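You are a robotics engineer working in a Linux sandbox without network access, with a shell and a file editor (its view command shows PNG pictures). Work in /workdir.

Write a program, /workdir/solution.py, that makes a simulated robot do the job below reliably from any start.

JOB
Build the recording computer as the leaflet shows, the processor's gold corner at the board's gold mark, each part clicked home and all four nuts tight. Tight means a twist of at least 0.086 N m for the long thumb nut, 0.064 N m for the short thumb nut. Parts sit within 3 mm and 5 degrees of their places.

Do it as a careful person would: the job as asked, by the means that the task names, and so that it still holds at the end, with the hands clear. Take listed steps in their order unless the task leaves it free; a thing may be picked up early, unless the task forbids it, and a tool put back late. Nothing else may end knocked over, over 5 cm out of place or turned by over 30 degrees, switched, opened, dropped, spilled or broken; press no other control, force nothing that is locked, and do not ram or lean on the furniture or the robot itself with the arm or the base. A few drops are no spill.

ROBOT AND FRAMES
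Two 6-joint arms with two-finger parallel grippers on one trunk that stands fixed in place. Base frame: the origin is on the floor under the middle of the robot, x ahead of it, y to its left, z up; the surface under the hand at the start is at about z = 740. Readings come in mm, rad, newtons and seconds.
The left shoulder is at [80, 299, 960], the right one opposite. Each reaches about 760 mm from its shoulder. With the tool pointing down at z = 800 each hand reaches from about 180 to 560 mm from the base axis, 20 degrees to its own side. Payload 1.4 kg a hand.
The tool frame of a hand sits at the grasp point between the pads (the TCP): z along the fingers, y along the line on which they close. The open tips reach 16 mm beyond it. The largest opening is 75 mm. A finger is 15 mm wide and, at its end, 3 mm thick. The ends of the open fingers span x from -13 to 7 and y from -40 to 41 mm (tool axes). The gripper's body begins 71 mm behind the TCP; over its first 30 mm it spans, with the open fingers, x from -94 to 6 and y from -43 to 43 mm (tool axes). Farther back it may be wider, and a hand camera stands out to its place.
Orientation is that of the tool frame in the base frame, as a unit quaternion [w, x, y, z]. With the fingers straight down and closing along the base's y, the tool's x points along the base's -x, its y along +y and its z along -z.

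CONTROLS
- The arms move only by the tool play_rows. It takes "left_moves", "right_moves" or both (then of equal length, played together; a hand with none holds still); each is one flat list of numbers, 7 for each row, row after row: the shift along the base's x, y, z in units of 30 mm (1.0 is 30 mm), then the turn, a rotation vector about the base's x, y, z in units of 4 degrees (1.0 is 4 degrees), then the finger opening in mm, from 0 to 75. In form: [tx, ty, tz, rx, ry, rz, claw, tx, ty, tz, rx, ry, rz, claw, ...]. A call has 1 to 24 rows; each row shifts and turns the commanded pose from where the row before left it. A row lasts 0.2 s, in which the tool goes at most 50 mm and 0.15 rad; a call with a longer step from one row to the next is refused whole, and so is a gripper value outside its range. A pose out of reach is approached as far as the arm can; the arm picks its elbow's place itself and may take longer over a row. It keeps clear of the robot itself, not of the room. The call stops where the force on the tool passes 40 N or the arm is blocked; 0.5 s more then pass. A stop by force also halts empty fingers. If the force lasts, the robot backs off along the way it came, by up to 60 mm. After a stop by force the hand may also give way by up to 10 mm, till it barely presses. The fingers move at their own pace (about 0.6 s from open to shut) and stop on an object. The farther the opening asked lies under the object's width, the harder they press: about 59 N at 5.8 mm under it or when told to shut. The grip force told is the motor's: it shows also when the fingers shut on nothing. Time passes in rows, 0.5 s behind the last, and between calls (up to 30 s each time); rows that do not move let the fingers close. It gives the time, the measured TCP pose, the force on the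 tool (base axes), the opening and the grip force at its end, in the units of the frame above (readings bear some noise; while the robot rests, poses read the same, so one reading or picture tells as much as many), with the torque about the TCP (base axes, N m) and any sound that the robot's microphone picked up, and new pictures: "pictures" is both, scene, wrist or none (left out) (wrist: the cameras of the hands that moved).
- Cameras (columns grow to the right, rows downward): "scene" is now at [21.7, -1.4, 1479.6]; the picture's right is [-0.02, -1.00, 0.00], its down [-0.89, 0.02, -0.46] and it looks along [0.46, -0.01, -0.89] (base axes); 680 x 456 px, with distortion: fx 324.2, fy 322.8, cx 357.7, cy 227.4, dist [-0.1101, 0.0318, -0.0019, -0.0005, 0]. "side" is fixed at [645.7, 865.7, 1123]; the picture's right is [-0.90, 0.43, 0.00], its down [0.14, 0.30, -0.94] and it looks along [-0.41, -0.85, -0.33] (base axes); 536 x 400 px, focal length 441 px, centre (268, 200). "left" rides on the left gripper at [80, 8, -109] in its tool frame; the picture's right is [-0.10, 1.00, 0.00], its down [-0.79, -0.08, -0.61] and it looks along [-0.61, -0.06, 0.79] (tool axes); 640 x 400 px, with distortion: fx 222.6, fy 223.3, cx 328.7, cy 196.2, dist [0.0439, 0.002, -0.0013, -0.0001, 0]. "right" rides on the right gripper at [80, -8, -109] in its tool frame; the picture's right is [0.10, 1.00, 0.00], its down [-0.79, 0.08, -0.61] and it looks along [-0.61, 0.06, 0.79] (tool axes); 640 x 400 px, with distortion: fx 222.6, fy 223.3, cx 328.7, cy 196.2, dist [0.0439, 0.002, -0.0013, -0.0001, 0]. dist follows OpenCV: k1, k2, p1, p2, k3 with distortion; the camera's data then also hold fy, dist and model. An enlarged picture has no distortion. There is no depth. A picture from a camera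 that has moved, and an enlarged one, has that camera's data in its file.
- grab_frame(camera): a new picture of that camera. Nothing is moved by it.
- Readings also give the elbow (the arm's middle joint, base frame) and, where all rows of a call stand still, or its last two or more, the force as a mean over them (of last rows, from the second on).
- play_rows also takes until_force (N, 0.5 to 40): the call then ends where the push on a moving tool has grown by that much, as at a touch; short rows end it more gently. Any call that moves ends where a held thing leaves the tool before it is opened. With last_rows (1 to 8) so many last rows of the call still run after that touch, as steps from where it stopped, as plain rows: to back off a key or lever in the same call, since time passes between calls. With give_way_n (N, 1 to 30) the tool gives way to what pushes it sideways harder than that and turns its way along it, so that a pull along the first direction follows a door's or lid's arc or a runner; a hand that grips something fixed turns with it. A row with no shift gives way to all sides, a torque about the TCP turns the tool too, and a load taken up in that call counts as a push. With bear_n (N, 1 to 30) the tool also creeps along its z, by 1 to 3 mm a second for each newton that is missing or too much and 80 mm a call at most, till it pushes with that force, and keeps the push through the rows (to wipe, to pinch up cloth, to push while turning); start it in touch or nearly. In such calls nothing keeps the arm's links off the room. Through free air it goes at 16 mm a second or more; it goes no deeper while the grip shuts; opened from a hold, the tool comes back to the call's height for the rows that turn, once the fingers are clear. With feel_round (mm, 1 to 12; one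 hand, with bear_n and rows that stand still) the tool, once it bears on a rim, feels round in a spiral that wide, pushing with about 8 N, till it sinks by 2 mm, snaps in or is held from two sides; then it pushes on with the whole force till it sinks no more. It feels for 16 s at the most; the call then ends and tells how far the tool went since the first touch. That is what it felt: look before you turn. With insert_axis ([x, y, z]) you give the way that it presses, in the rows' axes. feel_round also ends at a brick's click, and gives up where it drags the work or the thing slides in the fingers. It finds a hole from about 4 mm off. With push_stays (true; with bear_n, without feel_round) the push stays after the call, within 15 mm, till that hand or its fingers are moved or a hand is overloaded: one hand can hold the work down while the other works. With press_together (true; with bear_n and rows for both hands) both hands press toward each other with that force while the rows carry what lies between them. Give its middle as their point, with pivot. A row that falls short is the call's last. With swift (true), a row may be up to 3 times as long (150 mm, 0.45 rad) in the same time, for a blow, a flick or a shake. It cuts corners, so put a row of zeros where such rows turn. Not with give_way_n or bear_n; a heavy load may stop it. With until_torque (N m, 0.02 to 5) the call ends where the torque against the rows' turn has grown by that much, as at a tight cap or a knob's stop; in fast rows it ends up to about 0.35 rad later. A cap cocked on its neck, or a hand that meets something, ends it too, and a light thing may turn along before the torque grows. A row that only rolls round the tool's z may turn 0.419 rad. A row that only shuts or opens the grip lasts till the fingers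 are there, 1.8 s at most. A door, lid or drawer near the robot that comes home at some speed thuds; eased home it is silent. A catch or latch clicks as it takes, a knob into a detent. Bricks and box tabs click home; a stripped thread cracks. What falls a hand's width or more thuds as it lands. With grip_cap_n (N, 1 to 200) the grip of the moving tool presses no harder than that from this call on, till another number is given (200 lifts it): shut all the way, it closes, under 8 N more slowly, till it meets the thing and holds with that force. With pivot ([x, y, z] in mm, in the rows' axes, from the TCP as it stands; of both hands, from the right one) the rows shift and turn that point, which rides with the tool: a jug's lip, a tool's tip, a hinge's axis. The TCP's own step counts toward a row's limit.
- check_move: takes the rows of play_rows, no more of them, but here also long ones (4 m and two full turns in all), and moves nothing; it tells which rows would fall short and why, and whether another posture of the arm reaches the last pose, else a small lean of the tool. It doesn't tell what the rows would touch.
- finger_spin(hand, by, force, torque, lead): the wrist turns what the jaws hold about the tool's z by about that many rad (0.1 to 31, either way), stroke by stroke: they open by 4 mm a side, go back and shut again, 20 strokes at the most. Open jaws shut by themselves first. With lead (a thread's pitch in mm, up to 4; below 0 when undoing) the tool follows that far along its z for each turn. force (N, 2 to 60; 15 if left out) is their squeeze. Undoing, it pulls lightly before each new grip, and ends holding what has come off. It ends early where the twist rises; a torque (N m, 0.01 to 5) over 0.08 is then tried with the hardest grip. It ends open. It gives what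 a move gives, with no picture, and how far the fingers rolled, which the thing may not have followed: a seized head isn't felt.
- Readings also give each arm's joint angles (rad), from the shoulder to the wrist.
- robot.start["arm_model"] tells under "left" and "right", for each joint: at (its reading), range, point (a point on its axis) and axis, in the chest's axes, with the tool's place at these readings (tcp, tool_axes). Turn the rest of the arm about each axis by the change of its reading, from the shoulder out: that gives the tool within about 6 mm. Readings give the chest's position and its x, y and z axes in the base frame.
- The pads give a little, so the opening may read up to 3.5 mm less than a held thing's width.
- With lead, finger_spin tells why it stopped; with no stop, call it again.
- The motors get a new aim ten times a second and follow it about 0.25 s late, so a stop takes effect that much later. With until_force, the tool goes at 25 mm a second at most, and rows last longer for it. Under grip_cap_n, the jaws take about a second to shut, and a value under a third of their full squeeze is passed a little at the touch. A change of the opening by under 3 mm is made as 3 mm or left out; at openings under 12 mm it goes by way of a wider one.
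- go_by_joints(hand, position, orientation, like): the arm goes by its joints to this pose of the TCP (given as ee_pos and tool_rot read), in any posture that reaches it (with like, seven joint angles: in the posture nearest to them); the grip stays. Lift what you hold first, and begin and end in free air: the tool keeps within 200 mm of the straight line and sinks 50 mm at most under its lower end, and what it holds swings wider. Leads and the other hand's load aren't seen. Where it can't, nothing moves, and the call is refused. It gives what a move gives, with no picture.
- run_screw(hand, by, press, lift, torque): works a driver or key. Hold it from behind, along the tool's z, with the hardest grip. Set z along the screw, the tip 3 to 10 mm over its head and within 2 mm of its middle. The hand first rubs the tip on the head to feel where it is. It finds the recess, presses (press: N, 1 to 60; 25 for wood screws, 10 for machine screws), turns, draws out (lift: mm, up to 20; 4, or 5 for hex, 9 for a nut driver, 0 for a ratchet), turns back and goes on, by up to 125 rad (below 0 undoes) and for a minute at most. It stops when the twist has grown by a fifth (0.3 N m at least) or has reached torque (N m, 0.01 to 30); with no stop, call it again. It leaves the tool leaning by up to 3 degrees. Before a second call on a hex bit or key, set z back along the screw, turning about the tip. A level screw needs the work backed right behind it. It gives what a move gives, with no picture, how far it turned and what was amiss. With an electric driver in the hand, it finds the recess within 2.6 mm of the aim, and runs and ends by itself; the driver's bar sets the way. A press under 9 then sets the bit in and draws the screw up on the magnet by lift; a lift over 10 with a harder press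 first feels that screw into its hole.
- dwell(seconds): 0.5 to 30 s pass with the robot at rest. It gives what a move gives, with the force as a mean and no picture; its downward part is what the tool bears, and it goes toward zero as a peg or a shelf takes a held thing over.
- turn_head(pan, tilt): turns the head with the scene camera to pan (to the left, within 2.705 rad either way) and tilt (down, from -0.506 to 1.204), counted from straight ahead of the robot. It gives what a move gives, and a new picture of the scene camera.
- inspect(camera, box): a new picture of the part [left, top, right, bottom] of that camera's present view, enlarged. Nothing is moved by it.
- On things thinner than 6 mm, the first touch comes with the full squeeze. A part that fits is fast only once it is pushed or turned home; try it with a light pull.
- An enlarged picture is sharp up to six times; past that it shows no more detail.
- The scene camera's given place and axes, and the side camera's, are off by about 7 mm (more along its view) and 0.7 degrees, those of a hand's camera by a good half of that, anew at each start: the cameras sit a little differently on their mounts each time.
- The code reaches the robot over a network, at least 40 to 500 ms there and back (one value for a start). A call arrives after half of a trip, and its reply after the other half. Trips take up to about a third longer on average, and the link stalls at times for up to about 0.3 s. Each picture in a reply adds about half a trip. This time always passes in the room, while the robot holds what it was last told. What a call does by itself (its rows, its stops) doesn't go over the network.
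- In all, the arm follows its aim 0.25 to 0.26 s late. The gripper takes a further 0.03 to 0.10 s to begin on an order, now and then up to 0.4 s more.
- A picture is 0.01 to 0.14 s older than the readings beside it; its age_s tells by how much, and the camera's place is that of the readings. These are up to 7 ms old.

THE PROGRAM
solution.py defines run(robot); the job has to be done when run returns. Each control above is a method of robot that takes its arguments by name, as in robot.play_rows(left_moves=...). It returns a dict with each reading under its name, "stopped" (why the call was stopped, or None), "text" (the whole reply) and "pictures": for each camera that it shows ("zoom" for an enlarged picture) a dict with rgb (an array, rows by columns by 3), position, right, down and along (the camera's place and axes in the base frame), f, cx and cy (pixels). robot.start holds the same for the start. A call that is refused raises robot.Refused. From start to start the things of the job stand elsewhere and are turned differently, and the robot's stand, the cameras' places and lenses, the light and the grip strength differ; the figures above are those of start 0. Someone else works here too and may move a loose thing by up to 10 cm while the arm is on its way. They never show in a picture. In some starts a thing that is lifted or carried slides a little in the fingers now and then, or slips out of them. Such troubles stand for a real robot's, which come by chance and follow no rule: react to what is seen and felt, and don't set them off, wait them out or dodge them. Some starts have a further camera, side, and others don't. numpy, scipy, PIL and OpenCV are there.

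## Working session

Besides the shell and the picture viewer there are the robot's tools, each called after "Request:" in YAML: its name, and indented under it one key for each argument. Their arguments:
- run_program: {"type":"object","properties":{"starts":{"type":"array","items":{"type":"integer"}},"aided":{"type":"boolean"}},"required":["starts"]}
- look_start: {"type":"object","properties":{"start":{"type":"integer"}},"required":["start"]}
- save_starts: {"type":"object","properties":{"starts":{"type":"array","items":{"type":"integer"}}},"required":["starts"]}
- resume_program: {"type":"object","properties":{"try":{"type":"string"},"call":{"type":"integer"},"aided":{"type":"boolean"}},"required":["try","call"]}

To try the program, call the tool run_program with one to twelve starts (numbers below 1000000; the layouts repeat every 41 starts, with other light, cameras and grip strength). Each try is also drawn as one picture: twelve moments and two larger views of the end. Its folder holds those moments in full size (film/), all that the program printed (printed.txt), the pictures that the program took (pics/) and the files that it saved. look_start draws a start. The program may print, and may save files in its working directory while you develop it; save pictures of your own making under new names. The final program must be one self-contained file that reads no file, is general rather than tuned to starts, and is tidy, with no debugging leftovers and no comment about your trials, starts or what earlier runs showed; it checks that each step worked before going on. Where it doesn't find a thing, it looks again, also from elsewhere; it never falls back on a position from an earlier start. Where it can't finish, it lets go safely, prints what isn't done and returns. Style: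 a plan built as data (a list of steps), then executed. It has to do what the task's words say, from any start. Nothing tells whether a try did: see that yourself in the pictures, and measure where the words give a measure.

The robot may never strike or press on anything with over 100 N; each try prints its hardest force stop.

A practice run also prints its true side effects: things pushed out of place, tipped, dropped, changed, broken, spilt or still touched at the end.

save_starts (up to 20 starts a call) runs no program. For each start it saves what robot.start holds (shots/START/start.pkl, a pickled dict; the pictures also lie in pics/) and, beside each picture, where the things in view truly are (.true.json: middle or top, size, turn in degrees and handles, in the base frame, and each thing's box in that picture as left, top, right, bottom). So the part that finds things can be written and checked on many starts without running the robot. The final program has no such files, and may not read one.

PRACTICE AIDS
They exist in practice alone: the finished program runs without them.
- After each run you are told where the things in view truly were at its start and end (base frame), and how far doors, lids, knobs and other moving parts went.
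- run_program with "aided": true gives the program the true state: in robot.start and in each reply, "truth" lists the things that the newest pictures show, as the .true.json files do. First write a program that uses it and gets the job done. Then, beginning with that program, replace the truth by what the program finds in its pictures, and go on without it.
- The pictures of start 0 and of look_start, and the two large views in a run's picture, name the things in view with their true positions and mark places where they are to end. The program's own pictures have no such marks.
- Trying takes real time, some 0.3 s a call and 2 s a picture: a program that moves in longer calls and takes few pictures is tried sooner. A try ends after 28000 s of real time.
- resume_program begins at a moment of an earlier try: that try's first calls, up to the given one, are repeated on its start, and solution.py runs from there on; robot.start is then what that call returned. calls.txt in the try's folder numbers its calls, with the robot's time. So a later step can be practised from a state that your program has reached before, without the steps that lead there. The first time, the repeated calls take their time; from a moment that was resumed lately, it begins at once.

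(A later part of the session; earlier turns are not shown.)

```bash
cd /workdir; cat src/g_planning.py src/i_job.py
```

```text
from f_bench import *

HOVER = 30.0        # mm between a grasp and the pose from which it is approached
ROOMY = 30.0        # mm that a travelling hand keeps from all things
TRUNK_GAP = 4.0
SURROUNDINGS = [(TABLE_TOP, np.eye(4)), (TRUNK, np.eye(4))]
MEETING_PLACES = np.array([axes(*R.T, place) for place in ((360, 0, 960), (430, 0, 940))
                           for R in Rotation.random(1500, random_state=0).as_matrix()])


# ---------------------------------------------------------------- planning who takes a part how

def opening_for(grasp, gap=4.0):
    return min(75.0, grasp.width + 2 * gap)


def free_spots(bench, thing):
    """Places with room for a thing, well within what surely is table."""
    grid = np.array(list(itertools.product(np.arange(220, 600, 20), np.arange(-460, 461, 20), [TABLE + 8])))
    free = np.min([(apply(inv(T), grid) @ planes[:, :3].T + planes[:, 3]).max(1)
                   for shape, T in bench.bodies(thing) for planes, _, _ in shape.solids], 0)
    good = bench.on_table(grid, 10)
    good &= free > min(thing.kind.shape.ball()[1] + 18, 0.8 * free[good].max())
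    chosen = set()
    for aim in ((330, -330), (330, 330), (260, 0), (300, -150), (300, 150), (420, -250), (420, 250), (430, -400)):
        fault = norm(grid[good, :2] - aim, axis=1) - 2 * np.minimum(free[good], 90)
        chosen |= {tuple(grid[good][fault.argmin(), :2])} if good.any() else set()
    return sorted(chosen)


def viewpoint(bench, point, *but):
    """An arm and a pose from which its camera sees a point, or the things there, from close by; None if there is none."""
    options = [(arm, downward(yaw, tilt, point) @ shift(50, 0, -back), tilt + back / 400) for arm in bench.rig.arms
               for yaw in rad(np.arange(0, 360, 30)) for tilt in (0, 0.35, 0.7) for back in (125, 175)]
    options = [(fault - 3 * min(arm.calibration.room(T), 0.3), arm, T) for arm, T, fault in options if arm.calibration.room(T) > 0.08]
    obstacles, screens = bench.bodies() + SURROUNDINGS, SURROUNDINGS[1:] + (bench.bodies(*but) if but else [])
    return next(((arm, T) for _, arm, T in sorted(options, key=lambda option: option[0])
                 if clearance(arm.bodies(T, 75), obstacles, 25) > 20
                 and not hidden(screens, (T @ arm.mount)[:3, 3], np.array([point if but else point - 25 * X]))[0]), None)


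@dataclass(eq=False)
class Stance:
    """An arm with a grasp on a part that is in some place."""
    arm: Arm
    grasp: Grasp
    place: np.ndarray           # the part's pose
    likeness: np.ndarray        # the turn of the part in which the grasp is meant
    cost: float = 0.0
    in_air: bool = False
    lean: float = 0.0           # rad by which the tool leans across the part, until that is drawn out of its rack

    @property
    def square(self):
        """The tool's pose without the lean."""
        return self.place @ self.likeness @ self.grasp.pose

    @property
    def tool(self):
        return self.square @ about((0, 0, 12), turn(X * self.lean)) if self.lean else self.square

    @property
    def way(self):
        """The direction from which the tool comes and in which it goes."""
        return -self.tool[:3, 2] if self.in_air else Z

    def away(self, mm):
        return shift(*mm * self.way)

    def lift(self, kind):
        return min(lift_for(self.tool, (kind.shape, self.place), self.way), HOVER if self.in_air else 3 * HOVER)


class Planner:
    """Finds stances that bring a part to its seat: take, put, and in between set down and take again, or hand over."""

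    def __init__(self, bench, thing, seat, rise, spoiled=(), least=1.0):
        self.bench = bench
        self.thing = thing
        self.kind = thing.kind
        self.rise = rise
        self.spoiled = spoiled
        self.least = least          # the gap (mm) that the fingers have to keep
        self.obstacles = SURROUNDINGS + [other.body for other in bench.things if other is not thing and not (
            other.kind is PIN_BOARD and clearance([thing.body], [other.body], 0) < -4)]
        self.holds = list(itertools.product(bench.rig.arms, self.kind.grasps))
        self.places = {"start": thing.pose[None], "seat": seat[None], "air": MEETING_PLACES, "table": self.spots()}
        self.costs = functools.cache(self.costs)
        self.checked = functools.cache(self.checked)
        self.tipped = functools.cache(self.tipped)
        self.link = functools.cache(self.link)

    def spots(self):
        """Poses in which the part may be set down."""
        rests = [rest for rest in self.kind.rests if rest.height == 0 and self.kind not in (MEMORY, DRIVE)
                 and (self.kind.folds == 0 or rest.down[2] < -0.99 or self.kind in (GRAPHICS, SOUND) and not rest.rare)]
        poses = [shift(*spot) @ self.kind.resting(rest, yaw) for spot in free_spots(self.bench, self.thing) for rest in rests
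                 for yaw in rad(np.arange(0, 360 / ((self.kind.folds or 360) if abs(rest.down[2]) > 0.99 else 1), 30))]
        others = self.obstacles[len(SURROUNDINGS):]
        return np.array([T for T in poses if clearance([(self.kind.shape, T)], others, 12) > 10]).reshape(-1, 4, 4)

    def costs(self, hold, where):
        """What a hold costs in each place and likeness, going by reach and tilt alone."""
        arm, grasp = hold
        tools = self.places[where][:, None] @ (self.kind.likenesses[:1 if where == "air" else None] @ grasp.pose)
        room = arm.calibration.room(tools)
        if where == "air":
            room = np.minimum(room, arm.calibration.room(tools @ shift(z=-1.5 * HOVER)))
            cost = 3 * np.maximum(0.5 - room, 0) + np.maximum(tools[..., 2, 2], 0)
        else:
            room = np.minimum(room, arm.calibration.room(shift(z=HOVER + self.rise * (where == "seat")) @ tools) + 0.02)
            tilt = np.arccos(np.clip(-tools[..., 2, 2], -1, 1))
            cost = 5 * np.maximum(0.2 - room, 0) + (0.7 if where != "seat" else 2.0 if self.kind.folds else 5.0) * tilt ** 2
            cost += 3 * abs(tools[..., 2, 1]) * (self.kind.folds == 0)
            low = (tools[..., 2, :3] @ np.vstack(PALM.corners).T).min(-1) + tools[..., 2, 3]
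            room = np.where((tilt > 1.6) | (low < TABLE + 6), 0, room)
        return np.where(room > 0.04, cost, np.inf)

    def tightness(self, stance, rise=0.0, grace=0.0):
        """What the tight spots of a stance cost; infinite if the hand would keep less than the least gap."""
        gap, least, top = np.inf, self.least - grace, max(HOVER + rise, stance.lift(self.kind) + 0.4 * HOVER)
        trunk = stance.arm.trunk_gap(stance.tool)
        if trunk < TRUNK_GAP - 1.5 * grace or stance.arm.calibration.room(stance.away(top) @ stance.tool) < 0.01 - grace / 50:
            return np.inf
        for mm in (0, 0.5 * HOVER, top):
            bodies = stance.arm.bodies(stance.away(mm) @ stance.tool, opening_for(stance.grasp, 3))
            gap = min(gap, clearance(bodies[:2], self.obstacles, 5) + (0.8 if mm == 0 else 0))
            gap = min(gap, (clearance(bodies[2:], self.obstacles, 10) - 1.5) / 1.7) if gap >= least else gap
            if gap < least or stance.in_air and clearance(bodies + [(self.kind.shape, stance.place)], self.obstacles, 30) < 30:
                return np.inf
        return 1.5 / max(gap, 1) - 0.3 + 2 * max(1 - gap, 0) + (2 if rise else 0.5) * (1 - trunk / 30)

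    def opening(self, stance):
        """The opening that leaves the fingers about as much room inside as outside."""
        gaps = {gap: clearance(finger_bodies(stance.tool, opening_for(stance.grasp, gap)), self.obstacles, 6) for gap in (7, 5.5, 4)}
        return opening_for(stance.grasp, next(gap for gap in gaps if gaps[gap] > min(gap - 2, gaps[4] - 0.3)))

    def blindness(self, stance):
        """What it costs that other things hide the part from the hand's camera."""
        wire = self.kind.shape.wire
        points = apply(stance.place, wire[np.linspace(0, len(wire) - 1, 60).astype(int)])
        points = points[points[:, 2] >= np.median(points[:, 2]) - 1]
        eye = (stance.away(0.7 * HOVER) @ stance.tool @ stance.arm.mount)[:3, 3]
        return 12 * max(hidden(self.obstacles[1:], eye, points).mean() - 0.3, 0) ** 2 / 0.49

    def checked(self, hold, where, place, likeness):
        """The stance with all its costs, or None if it would touch something."""
        stance = Stance(*hold, self.places[where][place], self.kind.likenesses[likeness], in_air=where == "air")
        if where == "start" and self.kind is SOUND and self.thing.rest is SOUND.rests[0] and apply(hold[1].pose, 16 * Z)[2] > 51:
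            while abs(stance.lean) < 0.2 and stance.arm.trunk_gap(stance.tool) < TRUNK_GAP + 2:
                stance.lean += 0.08 * np.sign(stance.square[0, 1])
        stance.cost = self.costs(hold, where)[place, likeness] + self.tightness(stance, self.rise * (where == "seat"))
        stance.cost += 15 * abs(stance.lean)
        stance.cost += self.blindness(stance) if where in ("start", "table") and stance.cost < np.inf else 0
        stance.cost += sum(3.0 for arm, T in self.spoiled if arm is stance.arm and max(apart(T, stance.tool)) < 12)
        return stance if stance.cost < np.inf else None

    def ends(self, where, holds):
        """The best stance of each hold at the start or the seat, cheapest first."""
        best = []
        for hold in holds:
            costs, stances = self.costs(hold, where)[0], []
            for likeness in np.argsort(costs)[:np.isfinite(costs).sum()]:
                if all(stance.cost > costs[likeness] + 0.1 for stance in stances):
                    stances += filter(None, [self.checked(hold, where, 0, likeness)])
            best += sorted(stances, key=lambda stance: stance.cost)[:1]
        return sorted(best, key=lambda stance: stance.cost + stance.grasp.cost)

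    def set_down(self, giver, taker):
        """Stances in which one hold sets the part down and another takes it."""
        costs = [self.costs(hold, "table") for hold in (giver, taker)]
        total = costs[0].min(1, initial=np.inf) + costs[1].min(1, initial=np.inf)
        for place in np.argsort(total)[:min(8, np.isfinite(total).sum())]:
            pair = [next(filter(None, (self.checked(hold, "table", place, likeness)
                                       for likeness in np.argsort(cost[place])[:4] if cost[place, likeness] < np.inf)), None)
                    for hold, cost in zip((giver, taker), costs)]
            if all(pair):
                return 2.0 + pair[0].cost + pair[1].cost, pair

    def tipped(self, hold):
        """A short nut may be let go tipped a little, and falls into its rest; so a hold may pass for these."""
        arm, grasp = hold
        turns = [about((0, 0, 12), turn(Y * rad(angle))) for angle in (-15, 15) if self.kind is SHORT_NUT]
        return [(arm, Grasp(grasp.pose @ T, grasp.width, grasp.cost)) for T in turns]

    def hand_over(self, giver, taker):
        """Stances in which one hand passes the part to the other."""
        options = []
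        for likeness in self.kind.likenesses[::1 if self.kind.folds else 3]:
            hold = taker[0], Grasp(likeness @ taker[1].pose, taker[1].width, 0)
            hands = [hand_bodies(grasp.pose, opening_for(grasp, 6)) for _, grasp in (giver, hold)]
            gap = clearance([hands[0][2]], hands[1], 32) / 4
            gap = min(gap, clearance([hands[1][2]], hands[0][:2], 32) / 4) if gap > 3 else gap
            gap = min(gap, clearance(hands[0][:2], hands[1][:2], 8)) if gap > 3 else gap
            if gap > 3:
                total = (self.costs(giver, "air") + self.costs(hold, "air"))[:, 0]
                for place in np.argsort(total)[:min(3, np.isfinite(total).sum())]:
                    pair = [self.checked(one, "air", place, 0) for one in (giver, hold)]
                    if all(pair) and clearance(*(s.arm.bodies(s.tool, 20)[2:] for s in pair), 20) > 12:
                        pair[1] = Stance(*taker, pair[1].place, likeness, pair[1].cost, True)
                        options.append((2.5 + 8 / gap + pair[0].cost + pair[1].cost, pair))
                        break
        return min(options, key=lambda option: option[0], default=None)

    def link(self, giver, taker):
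        """The cheapest way, and its cost, for the part to pass from one hold to another."""
        options = [self.set_down(giver, taker)]
        options += [] if options[0] else [self.set_down(hold, taker) for hold in self.tipped(giver)]
        options += [self.hand_over(giver, taker)] if giver[0] is not taker[0] and self.kind is not SHORT_NUT else []
        return min(filter(None, options), key=lambda option: option[0], default=None)

    def route(self, holder=None):
        """The cost and the stances, in pairs for taking the part and for putting it; no stances if there is no way."""
        if holder:
            hold = holder, Grasp(inv(holder.hold), holder.grasped[2] + 1, 0)
            firsts, lasts = [Stance(*hold, self.thing.pose, np.eye(4))], self.ends("seat", self.holds + [hold])
        else:
            firsts, lasts = self.ends("start", self.holds), self.ends("seat", self.holds)
        pairs = [(a.cost + a.grasp.cost + b.cost + 2 * b.grasp.cost, a, b) for a in firsts for b in lasts]
        pairs.sort(key=lambda entry: entry[0])
        cost, best = min(((cost, [a, b]) for cost, a, b in pairs if (a.arm, a.grasp) == (b.arm, b.grasp)),
                         key=lambda entry: entry[0], default=(np.inf, None))
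        for count, (ends, a, b) in enumerate(pairs):
            if ends + 2.5 > cost or count > (300 if best else 1500):
                break
            link = self.link((a.arm, a.grasp), (b.arm, b.grasp))
            if link and ends + link[0] < cost:
                cost, best = ends + link[0], [a, *link[1], b]
        order = np.random.default_rng(0).random(len(self.holds)) + [grasp.cost for _, grasp in self.holds]
        for (ends, a, b), k in itertools.product(pairs[:1] + pairs[1:60:12], np.argsort(order)):
            if ends + 7 > cost:
                break
            one = self.link((a.arm, a.grasp), self.holds[k])
            two = one and ends + one[0] + 3 < cost and self.link(self.holds[k], (b.arm, b.grasp))
            if two and ends + one[0] + two[0] < cost:
                cost, best = ends + one[0] + two[0], [a, *one[1], *two[1], b]
        return cost, best

    def stroke(self):
        """The stance from which a seated nut is best turned clockwise, and through what angle; None if there is none."""
        def longest(good):
            runs = [next(n for n in range(15) if n == 14 or not good((first - n) % 24)) for first in range(24)]
            return max(runs), int(np.argmax(runs))

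        def roomy(hold):
            return hold[0].calibration.room(self.places["seat"] @ self.kind.likenesses @ hold[1].pose) > 0.1

        def worth(hold, run):
            return run - 3 * self.costs(hold, "seat")[0].min() - 10 * hold[1].cost - 5 * any(
                arm is hold[0] for arm, _ in self.spoiled)

        free = {hold: roomy(hold) & np.isfinite(self.costs(hold, "seat")[0]) for hold in self.holds}
        bounds = {hold: longest(lambda k: free[hold][k])[0] for hold in self.holds}
        best = -np.inf, None
        for hold in sorted((hold for hold in bounds if bounds[hold] > 2), key=lambda hold: -worth(hold, bounds[hold])):
            if worth(hold, bounds[hold]) > best[0]:
                run, first = longest(lambda k: free[hold][k] and self.checked(hold, "seat", 0, k))
                if run > 2 and worth(hold, run) > best[0]:
                    best = worth(hold, run), (self.checked(hold, "seat", 0, first), rad(15) * (run - 1))
        return best[1]


# ---------------------------------------------------------------- planning the way of an arm

def find_way(arm, target, obstacles):
    """Joint angles along a way to the target that keeps more clear of all things the farther it is from its ends."""
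    calibration, rng = arm.calibration, np.random.default_rng(0)
    first, last = calibration.q, calibration.joints(target)

    @functools.cache
    def place_and_gap(*q):
        T = calibration.true_pose(q=np.array(q))
        movers = arm.bodies(T) + ([(arm.held.kind.shape, T @ arm.hold)] if arm.held else [])
        gap = min(clearance(movers, obstacles + SURROUNDINGS[1:], ROOMY), 0.4 * clearance(movers, SURROUNDINGS[:1], ROOMY / 0.4))
        return T[:3, 3], min(gap, 3 * fold(arm.side, np.array(q), T))

    def clear(q, roomy, rate):
        place, gap = place_and_gap(*q)
        ends = [place_and_gap(*end) for end in (first, last)]
        return gap >= min(roomy, *(min(0.7 * room, room) - 0.5 + rate * norm((place - end) * (1, 1, 0.15)) for end, room in ends))

    def stretch(a, b):
        count = max(1, math.ceil((abs(b - a) @ (450, 450, 350, 250, 200, 120)) / 45))
        return [a + (b - a) * k / count for k in range(1, count + 1)]

    def slowed(way):
        """The way with more steps where it is narrow."""
        counts = [1 + int(min(place_and_gap(*a)[1], place_and_gap(*b)[1]) < 16) for a, b in zip(way, way[1:])]
        return [a + (b - a) * (k + 1) / count for a, b, count in zip(way, way[1:], counts) for k in range(count)]

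    backed = [T for end in (arm.pose, target) for mm in (40, 90, 150) for T in (shift(z=mm) @ end, end @ shift(z=-mm))]
    backed = [calibration.joints(T) for T in backed if calibration.room(T) > 0.02]
    for width, *need in ((0, ROOMY, 0.2), (0.2, ROOMY, 0.2), (0, 20, 0.1), (0.35, 20, 0.1), (0.2, 12, 0.05), (0.5, 12, 0.05), (0.3, 8, 0)):
        candidates = backed + [first + (last - first) * rng.random() + width * (rng.normal(size=6) - (0, 1, 0, 0, 0, 0))
                               for _ in range(30 if width else 0)]
        nodes = [first, last] + [q for q in candidates if room_of(q) > 0.02 and tool_pose(arm.side, q)[0, 3] > 150 and clear(q, *need)]
        lengths = norm((np.array(nodes)[:, None] - nodes) * (3, 3, 2, 1, 1, 0.5), axis=2) + 0.2
        for _ in range(100):
            total, after = dijkstra(lengths, indices=1, return_predecessors=True)
            if np.isinf(total[0]):
                break
            chain = [0]
            while chain[-1] != 1:
                chain.append(after[chain[-1]])
            legs = list(zip(chain, chain[1:]))
            blocked = next(((a, b) for a, b in legs if not all(clear(q, *need) for q in stretch(nodes[a], nodes[b])[:-1])), None)
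            if not blocked:
                return slowed([first] + [q for a, b in legs for q in stretch(nodes[a], nodes[b])])
            lengths[blocked] = lengths[blocked[::-1]] = np.inf
    raise Trouble(f"there is no clear way for the {arm.hand} arm")
from h_skills import *


# ---------------------------------------------------------------- the plan

@dataclass(eq=False)
class Step:
    name: str
    skill: callable
    kind: Kind
    seat: np.ndarray = None     # the part's final pose in the frame
    rise: float = 0.0           # mm over its seat at which it first meets something
    clicks: bool = False
    thread: float = 0.0         # mm by which it is screwed down


PLAN = [
    Step("seat the processor", Worker.fit, PROCESSOR, shift(0, 50, 30.9), 3.5),
    Step("seat the heat sink", Worker.fit, HEAT_SINK, shift(0, 50, 36.6), 17),
    *(Step(f"screw on long nut {n}", Worker.tighten, LONG_NUT, shift(x, y, 43.6), 13.7, thread=4.5)
      for n, (x, y) in enumerate(STUDS, 1)),
    Step("bring the frame into easy reach", Worker.draw, HEAT_SINK),
    Step("click in the fan", Worker.fit, FAN, shift(0, 50, 73), 5, True),
    *(Step(f"click in memory stick {n}", Worker.fit, MEMORY, shift(x, y, 26.5), 6, True)
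      for n, (x, y) in enumerate(MEMORY_SLOTS, 1)),
    Step("click in the chip cooler", Worker.fit, CHIP_COOLER, shift(82, -82, 26.4), 5, True),
    Step("click in the graphics card", Worker.fit, GRAPHICS, shift(*POSTS[0], 29.9), 10, True),
    Step("click in the sound card", Worker.fit, SOUND, shift(*POSTS[1], 29.9), 10, True),
    *(Step(f"screw on short nut {n}", Worker.tighten, SHORT_NUT, shift(x, y, 92.8), 9.2, thread=4.2)
      for n, (x, y) in enumerate(POSTS, 1)),
    *(Step(f"click in drive {n}", Worker.fit, DRIVE, shift(x, y, 13) @ turn(Z * PI), 20, True)
      for n, (x, y) in enumerate(BAYS, 1)),
]
PARTS = [step.kind for step in PLAN if step.seat is not None]
TRIES = 8
TRIES = 4  # dev


def next_step(worker, left):
    """The next step; of like parts, the one that goes in farthest away, so that the others are not in its way."""
    like = list(itertools.takewhile(lambda step: step.kind is left[0].kind, left))
    return like[0] if len(like) == 1 else max(like, key=lambda step: (worker.bench.frame.pose @ step.seat)[0, 3])


def carry_out(worker, step):
    """Does a step, and tries it again in another way when it goes wrong."""
    worker.spoiled, last = [], None
    for _ in range(TRIES):
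        if OVERTIME(worker.rig): raise Trouble("out of time")  # dev
        try:
            if last:
                worker.recover(last)
            return step.skill(worker, step)
        except Trouble as trouble:
            LOG("TROUBLE", type(trouble).__name__, trouble)
            last = trouble
    raise last


def withdraw(worker):
    """Puts down what is held and takes the hands clear."""
    for arm in sorted(worker.rig.arms, key=lambda arm: not arm.held):
        try:
            if arm.held:
                worker.lay_aside(arm)
            worker.park(arm)
        except Trouble as trouble:
            print(f"The {arm.hand} arm stays where it is: {trouble}.")


def run(robot):
    # final: worker, left = Worker(robot, PARTS), list(PLAN)
    worker, left = RESUME(robot, lambda spy: Worker(spy, PARTS), PLAN)  # dev
    try:
        if len(left) == len(PLAN) and not worker.bench.frame:  # dev
            worker.prepare()  # dev
        # final: worker.prepare()
        while left:
            if OVERTIME(worker.rig): raise Trouble("out of time")  # dev
            step = next_step(worker, left)
            MARK((worker, [PLAN.index(step) for step in left]), step.name)
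            try:  # dev
                carry_out(worker, step)  # dev
            except Trouble as trouble:  # dev
                print("FAILED", step.name, trouble)  # dev
                LOG("FAILED", step.name)
                withdraw(worker)  # dev
            # final: carry_out(worker, step)
            left.remove(step)
    except Trouble as trouble:
        print(f"Given up: {trouble}. Not done: {', '.join(step.name for step in left)}.")
    withdraw(worker)
    if not left:
        print("The computer is built.")
```

```bash
cd /workdir; cat src/h_skills.py
```

```text
from g_planning import *

CALIBRATION_VIEWS = [(0.5, 0, (330, 330, 950)), (-0.5, 0.3, (420, 400, 930)), (1.2, 0, (360, 200, 930)), (0.5, 0, (330, 330, 950))]
SEARCH_SPOTS = [(175, y) for y in (-330, -150, -500, 330, 500, 100)] + list(itertools.product((380, 590), (-400, 400, 0)))
AROUND = [(0, 0), (-90, 0), (70, 70), (70, -70)]
OUTER_SEATS = MEMORY_SLOTS + POSTS + BAYS + [(-80, -108)]
EASY = 245, 600     # the span of x in which seats are easily reached
DRAW = 36.0         # mm by which the frame may be drawn from where it stood
PITCH = 0.7         # mm that a nut sinks in a turn
FIRM = (3, 6, 9, 12, 16, 20, 24, 28)        # N with which a part is pushed, stage by stage, till it clicks
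GENTLE = FIRM[:3]
ROCKING = [(1, 0), (1, 0), (-1, 0), (-1, 0), (0, 1), (0, 1), (0, -1), (0, -1), (0, 0)]
SQUEEZE = 34.0      # N of the grip that turns a nut; the fingers slip on it at about 0.22 N m
TIGHT = 0.15        # N m at which a nut counts as tight
PECKS = [(r * np.cos(a), r * np.sin(a)) for r, a in zip([0] * 2 + [0.7] * 3 + [1.4] * 3, rad([0, 0, 0, 120, 240, 60, 180, 300]))]


# ---------------------------------------------------------------- what the hands can do

class Worker:
    """Moves, takes, seats and tightens, and checks each of these."""

    def __init__(self, robot, kinds):
        self.rig = Rig(robot)
        self.bench = Bench(self.rig, kinds)
        self.spoiled = []           # arms and tool poses with which something went wrong in the present step
        self.attempt = None         # the arm and tool pose that are being tried

    # moving

    @staticmethod
    def parking(arm):
        return downward(-0.3 * arm.side, 0.15, (215, -560 * arm.side, 1000))

    def other(self, arm):
        return self.rig.arms[arm is self.rig.arms[0]]

    def check(self, arm):
        """Makes sure that the held thing is still in the hand."""
        if arm.held and not arm.has_hold():
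            thing, arm.held, self.attempt = arm.held, None, None
            self.bench.strike_off(thing)
            raise Astray(f"the {thing.kind.name} has left the hand")

    def arrive(self, arm, reply, target):
        """Makes sure that a move through free air has arrived; if the arm has only drifted, it goes on from where it is."""
        for last in (False, True):
            self.check(arm)
            if not reply["stopped"] and np.dot(apart(arm.pose, target), (1, 3)) < 18:
                return
            LOG("  drift", ST(target, arm.pose), arm.read("force"), reply["stopped"])
            if last or reply["stopped"] or norm(arm.read("force")) > 14:
                arm.play([arm.reading])
                raise Trouble(f"the {arm.hand} arm did not get there")
            self.rig.call("dwell", seconds=3)
            arm.command, arm.trail = arm.reading, np.zeros(6)
            reply = arm.go(target, 5, until_force=14)

    def move(self, arm, target, pace=8.0, mm=None):
        """A short, straight move; it ends within so many mm if these are given."""
        self.arrive(arm, arm.go(target, pace), target)
        if mm:
            arm.settle(target, mm)

    def travel(self, arm, target, opening=None, alone=True):
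        """Goes to a pose on a way clear of all things; the other arm makes room first."""
        other = self.other(arm)
        if alone and not other.held:
            self.park(other)
        arm.trail, arm.opening = np.zeros(6), arm.opening if opening is None else opening
        way = find_way(arm, target, self.bench.bodies(arm.held) + other.bodies(other.pose))
        LOG(" travel", arm.hand, len(way), target[:3, 3], "tilt %.0f" % np.degrees(np.arccos(np.clip(-target[2, 2], -1, 1))))
        if DROP(arm, [tool_pose(arm.side, q) for q in way]): self.check(arm)  # dev
        self.arrive(arm, arm.play([tool_pose(arm.side, q) for q in way]), target)
        if len(way) > 10 and np.dot(apart(arm.command, arm.reading), (1, 3)) > 5:
            arm.command = arm.reading

    def park(self, arm):
        if apart(arm.pose, self.parking(arm))[0] > 45:
            self.travel(arm, self.parking(arm), alone=False)

    # looking

    def prepare(self):
        """Clears the head's view, surveys the table and teaches each arm where it truly is."""
        for arm in self.rig.arms:
            arm.go(self.parking(arm), 36)
        self.bench.survey()
        for arm in self.rig.arms:
            for count, (yaw, tilt, (x, y, z)) in enumerate(CALIBRATION_VIEWS):
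                self.travel(arm, downward(yaw * arm.side, tilt, (x, -y * arm.side, z)))
                if not count:
                    arm.find_mount()
                self.bench.look(arm)
        self.search()

    def survey(self):
        for arm in self.rig.arms:
            self.park(arm)
        self.bench.survey()

    def view(self, point, *things):
        """Takes a hand's camera to a point, or to the things there. Gives the arm and its picture."""
        found = viewpoint(self.bench, np.array(point, float), *things)
        if not found:
            return None, None
        self.travel(*found, 75)
        return found[0], self.bench.look(found[0])

    def search(self):
        """Looks with the hands' cameras for the parts that the head has not found."""
        bench = self.bench
        spots = [thing.spot[:2] + offset for thing in bench.lost for offset in AROUND] + SEARCH_SPOTS
        for spot in spots:
            picture = bench.missing() and self.view((*spot, TABLE))[1]
            if picture:
                DUMP("search", picture, bench.things, bench.lost)  # dev
                bench.things += Finder(picture, bench.bodies(), bench.ghosts).parts(bench.missing(), 0.55)
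                bench.find_strays(StrayFinder(picture, bench.bodies(), bench.ghosts), 200)
                SHOT(picture, bench.bodies(), "search")

    def sight(self, arm, thing, mm, others=()):
        """Finds a resting thing precisely with a hand's camera, and gives its pose."""
        picture = self.bench.look(arm)
        if not (self.bench.sight(arm, thing, mm, others) or others and self.bench.sight(arm, thing, mm)):
            found = self.bench.seek(picture, thing)
            trouble = Trouble if found and norm(found.middle - thing.middle) < 15 else Astray
            raise trouble(f"the {thing.kind.name} is not as it was seen")
        return thing.pose

    # taking and putting

    def take(self, thing, stance, grasp, planner):
        """Takes a thing, from its rest or from the other hand, with the tool at a pose in the thing's frame."""
        arm, giver, pose = stance.arm, self.bench.holder(), thing.pose
        self.attempt = arm, stance.tool
        lift = stance.lift(thing.kind)
        afar = [self.bench.head_view(thing.surround(12))] if thing.rest.mm > 2 and not giver else []
        actual = replace(stance, place=pose, likeness=grasp @ inv(stance.grasp.pose))
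        self.travel(arm, stance.away(max(HOVER, lift + 0.4 * HOVER)) @ actual.tool, planner.opening(stance))
        for doubt in (5, 1.5):
            pose = self.bench.sight_held(arm, giver, pose, doubt) if giver else self.sight(arm, thing, doubt, afar)
            actual.place = pose
            if not giver and (arm.calibration.room(actual.tool) < 0 or np.isinf(planner.tightness(actual, grace=2))):
                raise Trouble(f"the {thing.kind.name} needs another grasp")
            self.move(arm, stance.away(lift) @ actual.tool, 6, 0.7 + doubt / 5)
        reply = arm.go(actual.tool, 4, until_force=16)
        LOG("  approach", round(lift), arm.opening, reply["stopped"], arm.read("force"), ST(actual.tool, arm.pose))
        if reply["stopped"] and apart(arm.pose, actual.tool)[0] > 4:
            self.move(arm, stance.away(lift) @ actual.tool)
            raise Trouble(f"the fingers met something beside the {thing.kind.name}")
        arm.settle(actual.tool, 0.7)
        arm.grip(0, 12 if stance.lean else 200)
        centred = shift(z=-12) @ inv(grasp)
        arm.hold = shift(z=12) @ nudged(centred, step_to(centred, shift(z=-12) @ inv(arm.pose) @ pose) * (0, 1, 0, 1, 0, 1))
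        if stance.lean:
            arm.go(shift(z=16) @ actual.tool, 2)
            LOG("  drawn", np.degrees(stance.lean), arm.width, arm.read("force"), ST(actual.tool, arm.pose))
            arm.grip(0)
        LOG(" grip", arm.hand, arm.width, stance.grasp.width, "F", arm.read("force"), ST(pose @ grasp, arm.pose))
        if not -min(3.8, 0.75 * stance.grasp.width) < arm.width - stance.grasp.width < 2.5:
            self.let_go(arm, planner.opening(stance), stance.away(lift))
            raise Astray(f"the {thing.kind.name} was not caught")
        unsure = giver or stance.lean or thing.rest.mm > 2 or arm.doubt > 1.5
        arm.held, arm.grasped = thing, (arm.hold, 1.0 if unsure else 0.25, arm.width)
        if giver:
            giver.held = None
            giver.grip(min(giver.width + 12, 75))
            giver.go(giver.pose @ shift(z=-1.5 * HOVER), 8)
            self.park(giver)
        else:
            self.move(arm, stance.away(HOVER) @ arm.pose)
        self.check(arm)
        self.bench.check_hold(arm, [arm.close_up(thing.surround(8))])

    def let_go(self, arm, opening, retreat):
        """Opens the fingers and makes a move away."""
        arm.held = None
        arm.grip(opening)
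        self.move(arm, retreat @ arm.pose)

    def put_down(self, arm, place):
        """Sets the held thing down on the table, turned as in a pose."""
        thing = arm.held
        place = shift(z=TABLE - apply(place, thing.kind.shape.wire)[:, 2].min()) @ place
        self.attempt = arm, place @ inv(arm.hold)
        self.travel(arm, shift(z=HOVER) @ place @ inv(arm.hold))
        self.bench.look(arm)
        with contextlib.suppress(Unseen):
            self.bench.check_hold(arm, [arm.close_up(thing.surround(8))])
        self.move(arm, shift(z=4) @ place @ inv(arm.hold), 8, 1.0)
        arm.go(shift(z=-0.5) @ place @ inv(arm.hold), 1.5, until_force=12)
        self.check(arm)
        self.let_go(arm, min(arm.width + 9, 75), shift(z=HOVER))
        thing.eye = thing.middle + Z
        thing.rest = min((rest for rest in thing.kind.rests if rest.height == 0), key=lambda rest: place[2, :3] @ rest.down,
                         default=thing.rest)
        thing.pose = thing.settled()

    def lay_aside(self, arm):
        """Puts the held thing down wherever that can be done."""
        thing = arm.held
        obstacles = self.bench.bodies(thing) + SURROUNDINGS
        for tilt, yaw, spot in itertools.product((0, 0.3, 0.6), (0, 0.8, -0.8), free_spots(self.bench, thing)):
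            place = downward(yaw, tilt, (*spot, 0)) @ arm.hold
            place = shift(z=TABLE - apply(place, thing.kind.shape.wire)[:, 2].min()) @ place
            tool = place @ inv(arm.hold)
            if (arm.calibration.room(tool) > 0.1 and clearance(arm.bodies(tool, 75), obstacles, 1) > 0
                    and clearance([(thing.kind.shape, place)], self.bench.bodies(thing), 12) > 10):
                return self.put_down(arm, place)
        raise Trouble(f"there is no room for the {thing.kind.name}")

    def choose(self, step):
        """The part for a step, its planner and the stances by which it gets to its seat."""
        holder, seat = self.bench.holder(), self.bench.frame.pose @ step.seat
        if holder and holder.held.kind is not step.kind: holder.held = holder.grip(75) and self.bench.strike_off(holder.held); raise Astray("wrong part")  # dev
        things = [holder.held] if holder else [t for t in self.bench.things if t.kind is step.kind and t.seat is None]
        if not things:
            self.search()
            self.bench.ghosts.clear()
            raise (Astray if step.kind in self.bench.missing() else Trouble)(f"no {step.kind.name} was in sight")
        best = np.inf, None
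        for least, thing in itertools.product((1.0, -2.0), sorted(things, key=lambda thing: norm(thing.middle - seat[:3, 3]))):
            if best[0] < (2.5 if least > 0 else np.inf):
                break
            planner = Planner(self.bench, thing, seat, step.rise, self.spoiled, least)
            cost, stances = planner.route(holder)
            best = (cost, (thing, planner, stances)) if cost < best[0] else best
        LOG("route %.1f" % best[0], best[1] and [s.arm.hand[0] + "a" * s.in_air + "%.0f" % np.degrees(np.arccos(np.clip(-s.tool[2, 2], -1, 1))) for s in best[1][2]])
        if best[1]:
            return best[1]
        if holder:
            self.lay_aside(holder)
        else:
            arm, _ = self.view(things[0].middle, things[0])
            if arm:
                self.sight(arm, things[0], 5)
        raise Trouble(f"the {step.kind.name} cannot be brought to its place as it lies")

    def fetch(self, step):
        """Gets the part for a step into the hand that will seat it. Gives that arm and the part's pose in the frame."""
        thing, planner, stances = self.choose(step)
        frame, planned = self.bench.frame.pose, thing.pose
        for take, put in zip(stances[::2], stances[1::2]):
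            grasp = inv(planned) @ take.square
            if take.arm.held is not thing:
                self.take(thing, take, grasp, planner)
            planned = put.tool @ inv(grasp)
            self.attempt = put.arm, put.tool
            if put is stances[-1]:
                return put.arm, inv(frame) @ planned
            if put.in_air:
                self.travel(put.arm, planned @ inv(put.arm.hold))
            else:
                self.put_down(put.arm, planned)
                thing.pose = planned = put.place
                thing.rest = min((rest for rest in thing.kind.rests if rest.height == 0), key=lambda rest: planned[2, :3] @ rest.down)

    # seating

    def align(self, arm, seat, rise):
        """Brings the held part just over its seat. Gives the seat's pose as that arm sees it."""
        thing = arm.held
        foot = thing.kind.shape.wire
        self.bench.follow_frame()
        self.travel(arm, shift(z=rise + HOVER) @ self.bench.frame.pose @ seat @ inv(arm.hold))
        for _ in range(5):
            pictures, frame = self.bench.views(arm, np.vstack([thing.surround(6), thing.surround(2, self.bench.frame.pose @ seat)]))
            self.bench.check_hold(arm, pictures)
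            target = shift(z=rise + 3) @ frame @ seat
            miss = norm((apply(thing.pose, foot) - apply(target, foot)) * (1, 1, 0.4), axis=1).max()
            LOG("  miss %.2f" % miss, ST(target, thing.pose))
            if arm.calibration.room(target @ inv(arm.hold)) < 0:
                raise Trouble(f"the {thing.kind.name} has turned in the hand")
            if miss > 2.5:
                self.move(arm, target @ inv(arm.hold), 6, 0.8)
            else:
                arm.settle(target @ inv(arm.hold), 0.5)
                break
        return frame @ seat

    def sink(self, arm, level, step):
        """Lowers the held part towards a level of the tool, at first only just past the rim; True if it got down."""
        rim = step.rise - step.thread
        last = (min(rim - 2, 4), 9 if rim < 8 else max(3.5, rim - 10)) if step.clicks else (-1.5, min(0.4 * rim, 3.5) + 1.5)
        for depth, allowed in [(rim - 5.5, 3.2)] * (rim > 8) + [last]:
            if arm.pose[2, 3] - level[2, 3] > depth + 1:
                arm.go(shift(z=depth) @ level, 2, until_force=12)
                self.check(arm)
            LOG(" lower", "h %.1f" % (arm.pose[2, 3] - level[2, 3]), "F", arm.read("force"), arm.read("wrist_torque") * 10, ST(level, arm.pose), self.rig.sounds)
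            if arm.pose[2, 3] - level[2, 3] > depth + allowed:
                return False
        return True

    def rock(self, arm, level, pushes):
        """Pushes the held part down with each of the forces and rocks it a little, till it clicks. True if it did."""
        height, sideways = max(arm.pose[2, 3] - level[2, 3], 0), (level @ arm.hold)[:3, :2]
        flex = 0.95 - 0.75 * level[2, 2] ** 2
        for push in pushes:
            base = shift(z=height - min(push / 6, 2, height)) @ level
            reply = arm.play([arm.command_for(base, min(push / 2, 4) * sideways @ way - push * Z) for way in ROCKING])
            LOG("  press", push, arm.read("force"), arm.read("wrist_torque") * 10, ST(level, arm.pose), self.rig.sounds, reply["stopped"])
            if reply["stopped"] or "snap" in self.rig.sounds or norm(arm.read("force")) > 32:
                break
            height = np.clip(arm.pose[2, 3] - level[2, 3] + flex * push, min(height, 4), height)
        base = shift(z=0.5) @ level if "snap" in self.rig.sounds else base
        arm.play([arm.command_for(base, -push * share * Z * (not reply["stopped"])) for share in (1, 0.7, 0.4, 0.15, 0)])
        self.check(arm)
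        return "snap" in self.rig.sounds

    def on_stud(self, arm, seat):
        """Whether the held nut is round its stud rather than beside it."""
        pictures, frame = self.bench.views(arm, arm.held.surround(10))
        self.bench.check_hold(arm, pictures)
        LOG("  on stud", ST(frame @ seat, arm.held.pose))
        return norm((inv(frame @ seat) @ arm.held.pose)[:2, 3]) < 3.5

    def insert(self, arm, level, step):
        """Brings the held part from just over its seat down to a level of the tool. True if it got home."""
        self.rig.sounds = ""
        if not self.sink(arm, level, step):
            if self.rock(arm, level, GENTLE):
                return True
            if not self.sink(arm, level, step):
                return False
        if step.thread:
            return self.on_stud(arm, step.seat)
        return self.rock(arm, level, FIRM if step.clicks else GENTLE) or not step.clicks

    def fit(self, step):
        """Fetches a part and seats it, aiming a little aside if it does not go in; a nut is only put on its stud."""
        arm, seat = self.fetch(step)
        thing, rested = arm.held, shift(z=step.thread)
        for x, y in PECKS:
            level = rested @ self.align(arm, shift(x, y) @ seat, step.rise) @ inv(arm.hold)
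            if self.insert(arm, level, step):
                break
            self.move(arm, shift(z=step.rise + 12 - arm.pose[2, 3] + level[2, 3]) @ arm.pose, 4)
            arm.grasped = arm.hold, 1.0, arm.grasped[2]
        else:
            raise Trouble(f"the {thing.kind.name} does not go home")
        retreat = shift(z=max(HOVER, lift_for(arm.pose, thing.body)))
        arm.held, thing.seat, thing.pose = None, rested @ seat, self.bench.frame.pose @ rested @ seat
        self.let_go(arm, min(arm.grasped[2] + 8, 75), retreat)
        self.bench.follow_frame()
        self.confirm(arm, thing, step)

    def confirm(self, arm, thing, step):
        """Checks by eye that a part that has been let go sits in its seat; if not, it counts as loose again."""
        off = self.bench.measure(arm, thing, thing.seat, 1.5, 1.5)
        if off is None and not step.clicks:
            self.bench.strike_off(thing)
            raise Astray(f"the {thing.kind.name} is not in its seat")
        aside, height, lean = (4, 4, 6) if step.clicks else (2, 3 if step.thread else 1.6, 4)
        if off is not None and (norm(off[:2, 3]) > aside or not -4 < off[2, 3] < height or off[2, 2] < np.cos(rad(lean))):
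            thing.pose, thing.seat, thing.eye = thing.pose @ off, None, thing.middle + Z
            thing.rest = Rest(-Z, thing.pose[2, 3] - TABLE, 2, 2.5)
            raise Trouble(f"the {thing.kind.name} sits askew")

    def draw(self, step):
        """Draws the frame a little by its heat sink, if some seats lie too near to the trunk or too far from it."""
        bench = self.bench
        bench.follow_frame()
        ahead = apply(bench.frame.pose, [(x, y, 0) for x, y in OUTER_SEATS])[:, 0]
        wanted = (EASY[0] - ahead.min()) * (ahead.min() < EASY[0] - 12) + (EASY[1] - ahead.max()) * (ahead.max() > EASY[1] + 12)
        wanted = np.clip(bench.frame.pose[0, 3] + wanted, *pm(DRAW, bench.home)) - bench.frame.pose[0, 3]
        loose = [thing.body for thing in bench.things[1:] if thing.seat is None and thing.kind is not BRINK]
        way = next((shift(mm) for mm in wanted * np.linspace(1, 0.3, 8)
                    if abs(mm) > 8 and clearance([(FRAME.shape, shift(mm) @ bench.frame.pose)], loose) > 10), None)
        LOG("draw", ahead.min(), ahead.max(), wanted, way is not None and way[0, 3])
        if way is None:
            return
        handle = next(thing for thing in bench.things if thing.kind is step.kind)
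        planner = Planner(bench, handle, handle.pose, 0, self.spoiled)
        stance = next((s for s in planner.ends("seat", planner.holds) if s.arm.calibration.room(way @ s.tool) > 0.1), None)
        if not stance:
            return
        arm, self.attempt, grasp = stance.arm, (stance.arm, stance.tool), inv(bench.frame.pose) @ stance.tool
        self.travel(arm, shift(z=stance.lift(step.kind) + 0.4 * HOVER) @ stance.tool, planner.opening(stance))
        tool = bench.views(arm, handle.surround(10))[1] @ grasp
        self.move(arm, tool, 6, 1.0)
        arm.grip(0)
        LOG("  drawn", arm.width, arm.read("force"), ST(tool, arm.pose))
        arm.go(way @ tool, 2)
        for _ in range(4):
            LOG("  drawn", arm.width, arm.read("force"), ST(tool, arm.pose))
            short = (way @ tool - arm.pose)[0, 3]
            if short * np.sign(way[0, 3]) < 6 or norm(arm.read("force")) > 30:
                break
            arm.play(between(arm.command, shift(short / 2) @ arm.command, 1.5, 1))
        LOG("  drawn", arm.width, arm.read("force"), ST(tool, arm.pose))
        arm.play(between(arm.command, arm.reading, 6, 0.02))
        bench.move_frame(shift((arm.pose - tool)[0, 3]) @ bench.frame.pose)
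        self.let_go(arm, 75, shift(z=stance.lift(step.kind) + 0.4 * HOVER))
        self.survey()
        LOG("drawn by", bench.frame.pose[0, 3] - bench.home)

    # screwing

    def stroke(self, arm, poses, axis):
        """Grips a nut at the first of the poses, turns it through them and lets go. True if it resisted."""
        arm.grip(0, SQUEEZE)
        if not 15 < arm.width < 21.5:
            self.let_go(arm, 28, shift(z=HOVER))
            raise Astray("the nut is not between the fingers")
        reply = arm.follow(poses[1:], until_torque=TIGHT)
        twist = arm.read("wrist_torque")[2] + np.cross(arm.pose[:3, 3] - axis, arm.read("force"))[2] / 1000
        LOG("  stroke %.2f" % twist, "F", arm.read("force"), arm.width, ST(poses[-1], arm.pose), self.rig.sounds, reply["stopped"])
        arm.grip(28)
        return twist > TIGHT or bool(reply["stopped"])

    def wind(self, arm, poses, axis, turns):
        """Turns a nut, stroke by stroke, till it resists twice in a row or for so many turns. Gives them and whether it did."""
        made, resisted = 0.0, 0
        while True:
            resisted = resisted + 1 if self.stroke(arm, poses, axis) else 0
            reached = int(np.argmin([apart(arm.pose, pose)[1] for pose in poses]))
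            made += reached * apart(*poses[:2])[1] / 360
            if resisted > 1 or made > turns:
                return made, resisted > 0
            self.arrive(arm, arm.follow(poses[reached::-1]), poses[0])

    def tighten(self, step):
        """Screws a nut down till the fingers slip on it, and checks that it has sunk onto its seat."""
        nut = next((thing for thing in self.bench.things if thing.kind is step.kind and thing.seat is not None
                    and apart(thing.seat, step.seat)[0] < 12), None)
        if not nut:
            self.fit(step)
            return self.tighten(step)
        self.bench.follow_frame()
        frame, seat = self.bench.frame.pose, step.seat
        found = Planner(self.bench, nut, frame @ seat, 0, self.spoiled).stroke()
        if not found:
            raise Trouble("there is no room to turn the nut")
        (stance, span), height = found, nut.seat[2, 3] - seat[2, 3]
        arm, self.attempt = stance.arm, (stance.arm, stance.tool)
        arc = [inv(frame) @ about((frame @ seat)[:3, 3], turn(Z * -a)) @ stance.tool
               for a in np.linspace(0, span, math.ceil(span / 0.14) + 1)]
        LOG("strokes", arm.hand, round(np.degrees(span)), height)
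        for _ in range(3):
            self.travel(arm, shift(z=HOVER) @ frame @ arc[0], 28)
            frame = self.bench.views(arm, nut.surround(15))[1]
            self.move(arm, frame @ arc[0], 6, 1.0)
            arm.trail = np.zeros(6)
            turns, resisted = self.wind(arm, [frame @ tool for tool in arc], (frame @ seat)[:3, 3], max(height, 0) / PITCH + 2)
            self.move(arm, shift(z=HOVER) @ arm.pose)
            self.bench.follow_frame()
            nut.seat = shift(z=max(height - turns * PITCH, 0) / 2) @ seat
            nut.pose = self.bench.frame.pose @ nut.seat
            off = self.bench.measure(arm, nut, seat, 0.3, (0.2, 0.2, 2.5))
            if off is None:
                self.bench.strike_off(nut)
                raise Astray("the nut has left its stud")
            if off[2, 3] < 1.8 and (resisted or height < 1.8):
                nut.seat = seat
                return
            height, nut.seat = off[2, 3], shift(z=off[2, 3]) @ seat
        raise Trouble("the nut does not get tight")

    # coming back from trouble

    def recover(self, trouble):
        """Brings hands and knowledge into a state from which a step can be tried again."""
        self.spoiled += [self.attempt] if self.attempt else []
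        self.attempt = None
        for arm in self.rig.arms:
            if not arm.held and arm.opening == 0:
                arm.grip(arm.width + 10)
        holder = self.bench.holder()
        if isinstance(trouble, Unseen) and holder:
            thing = holder.held
            self.lay_aside(holder)
            self.bench.strike_off(thing)
        if isinstance(trouble, Astray):
            self.survey()
```

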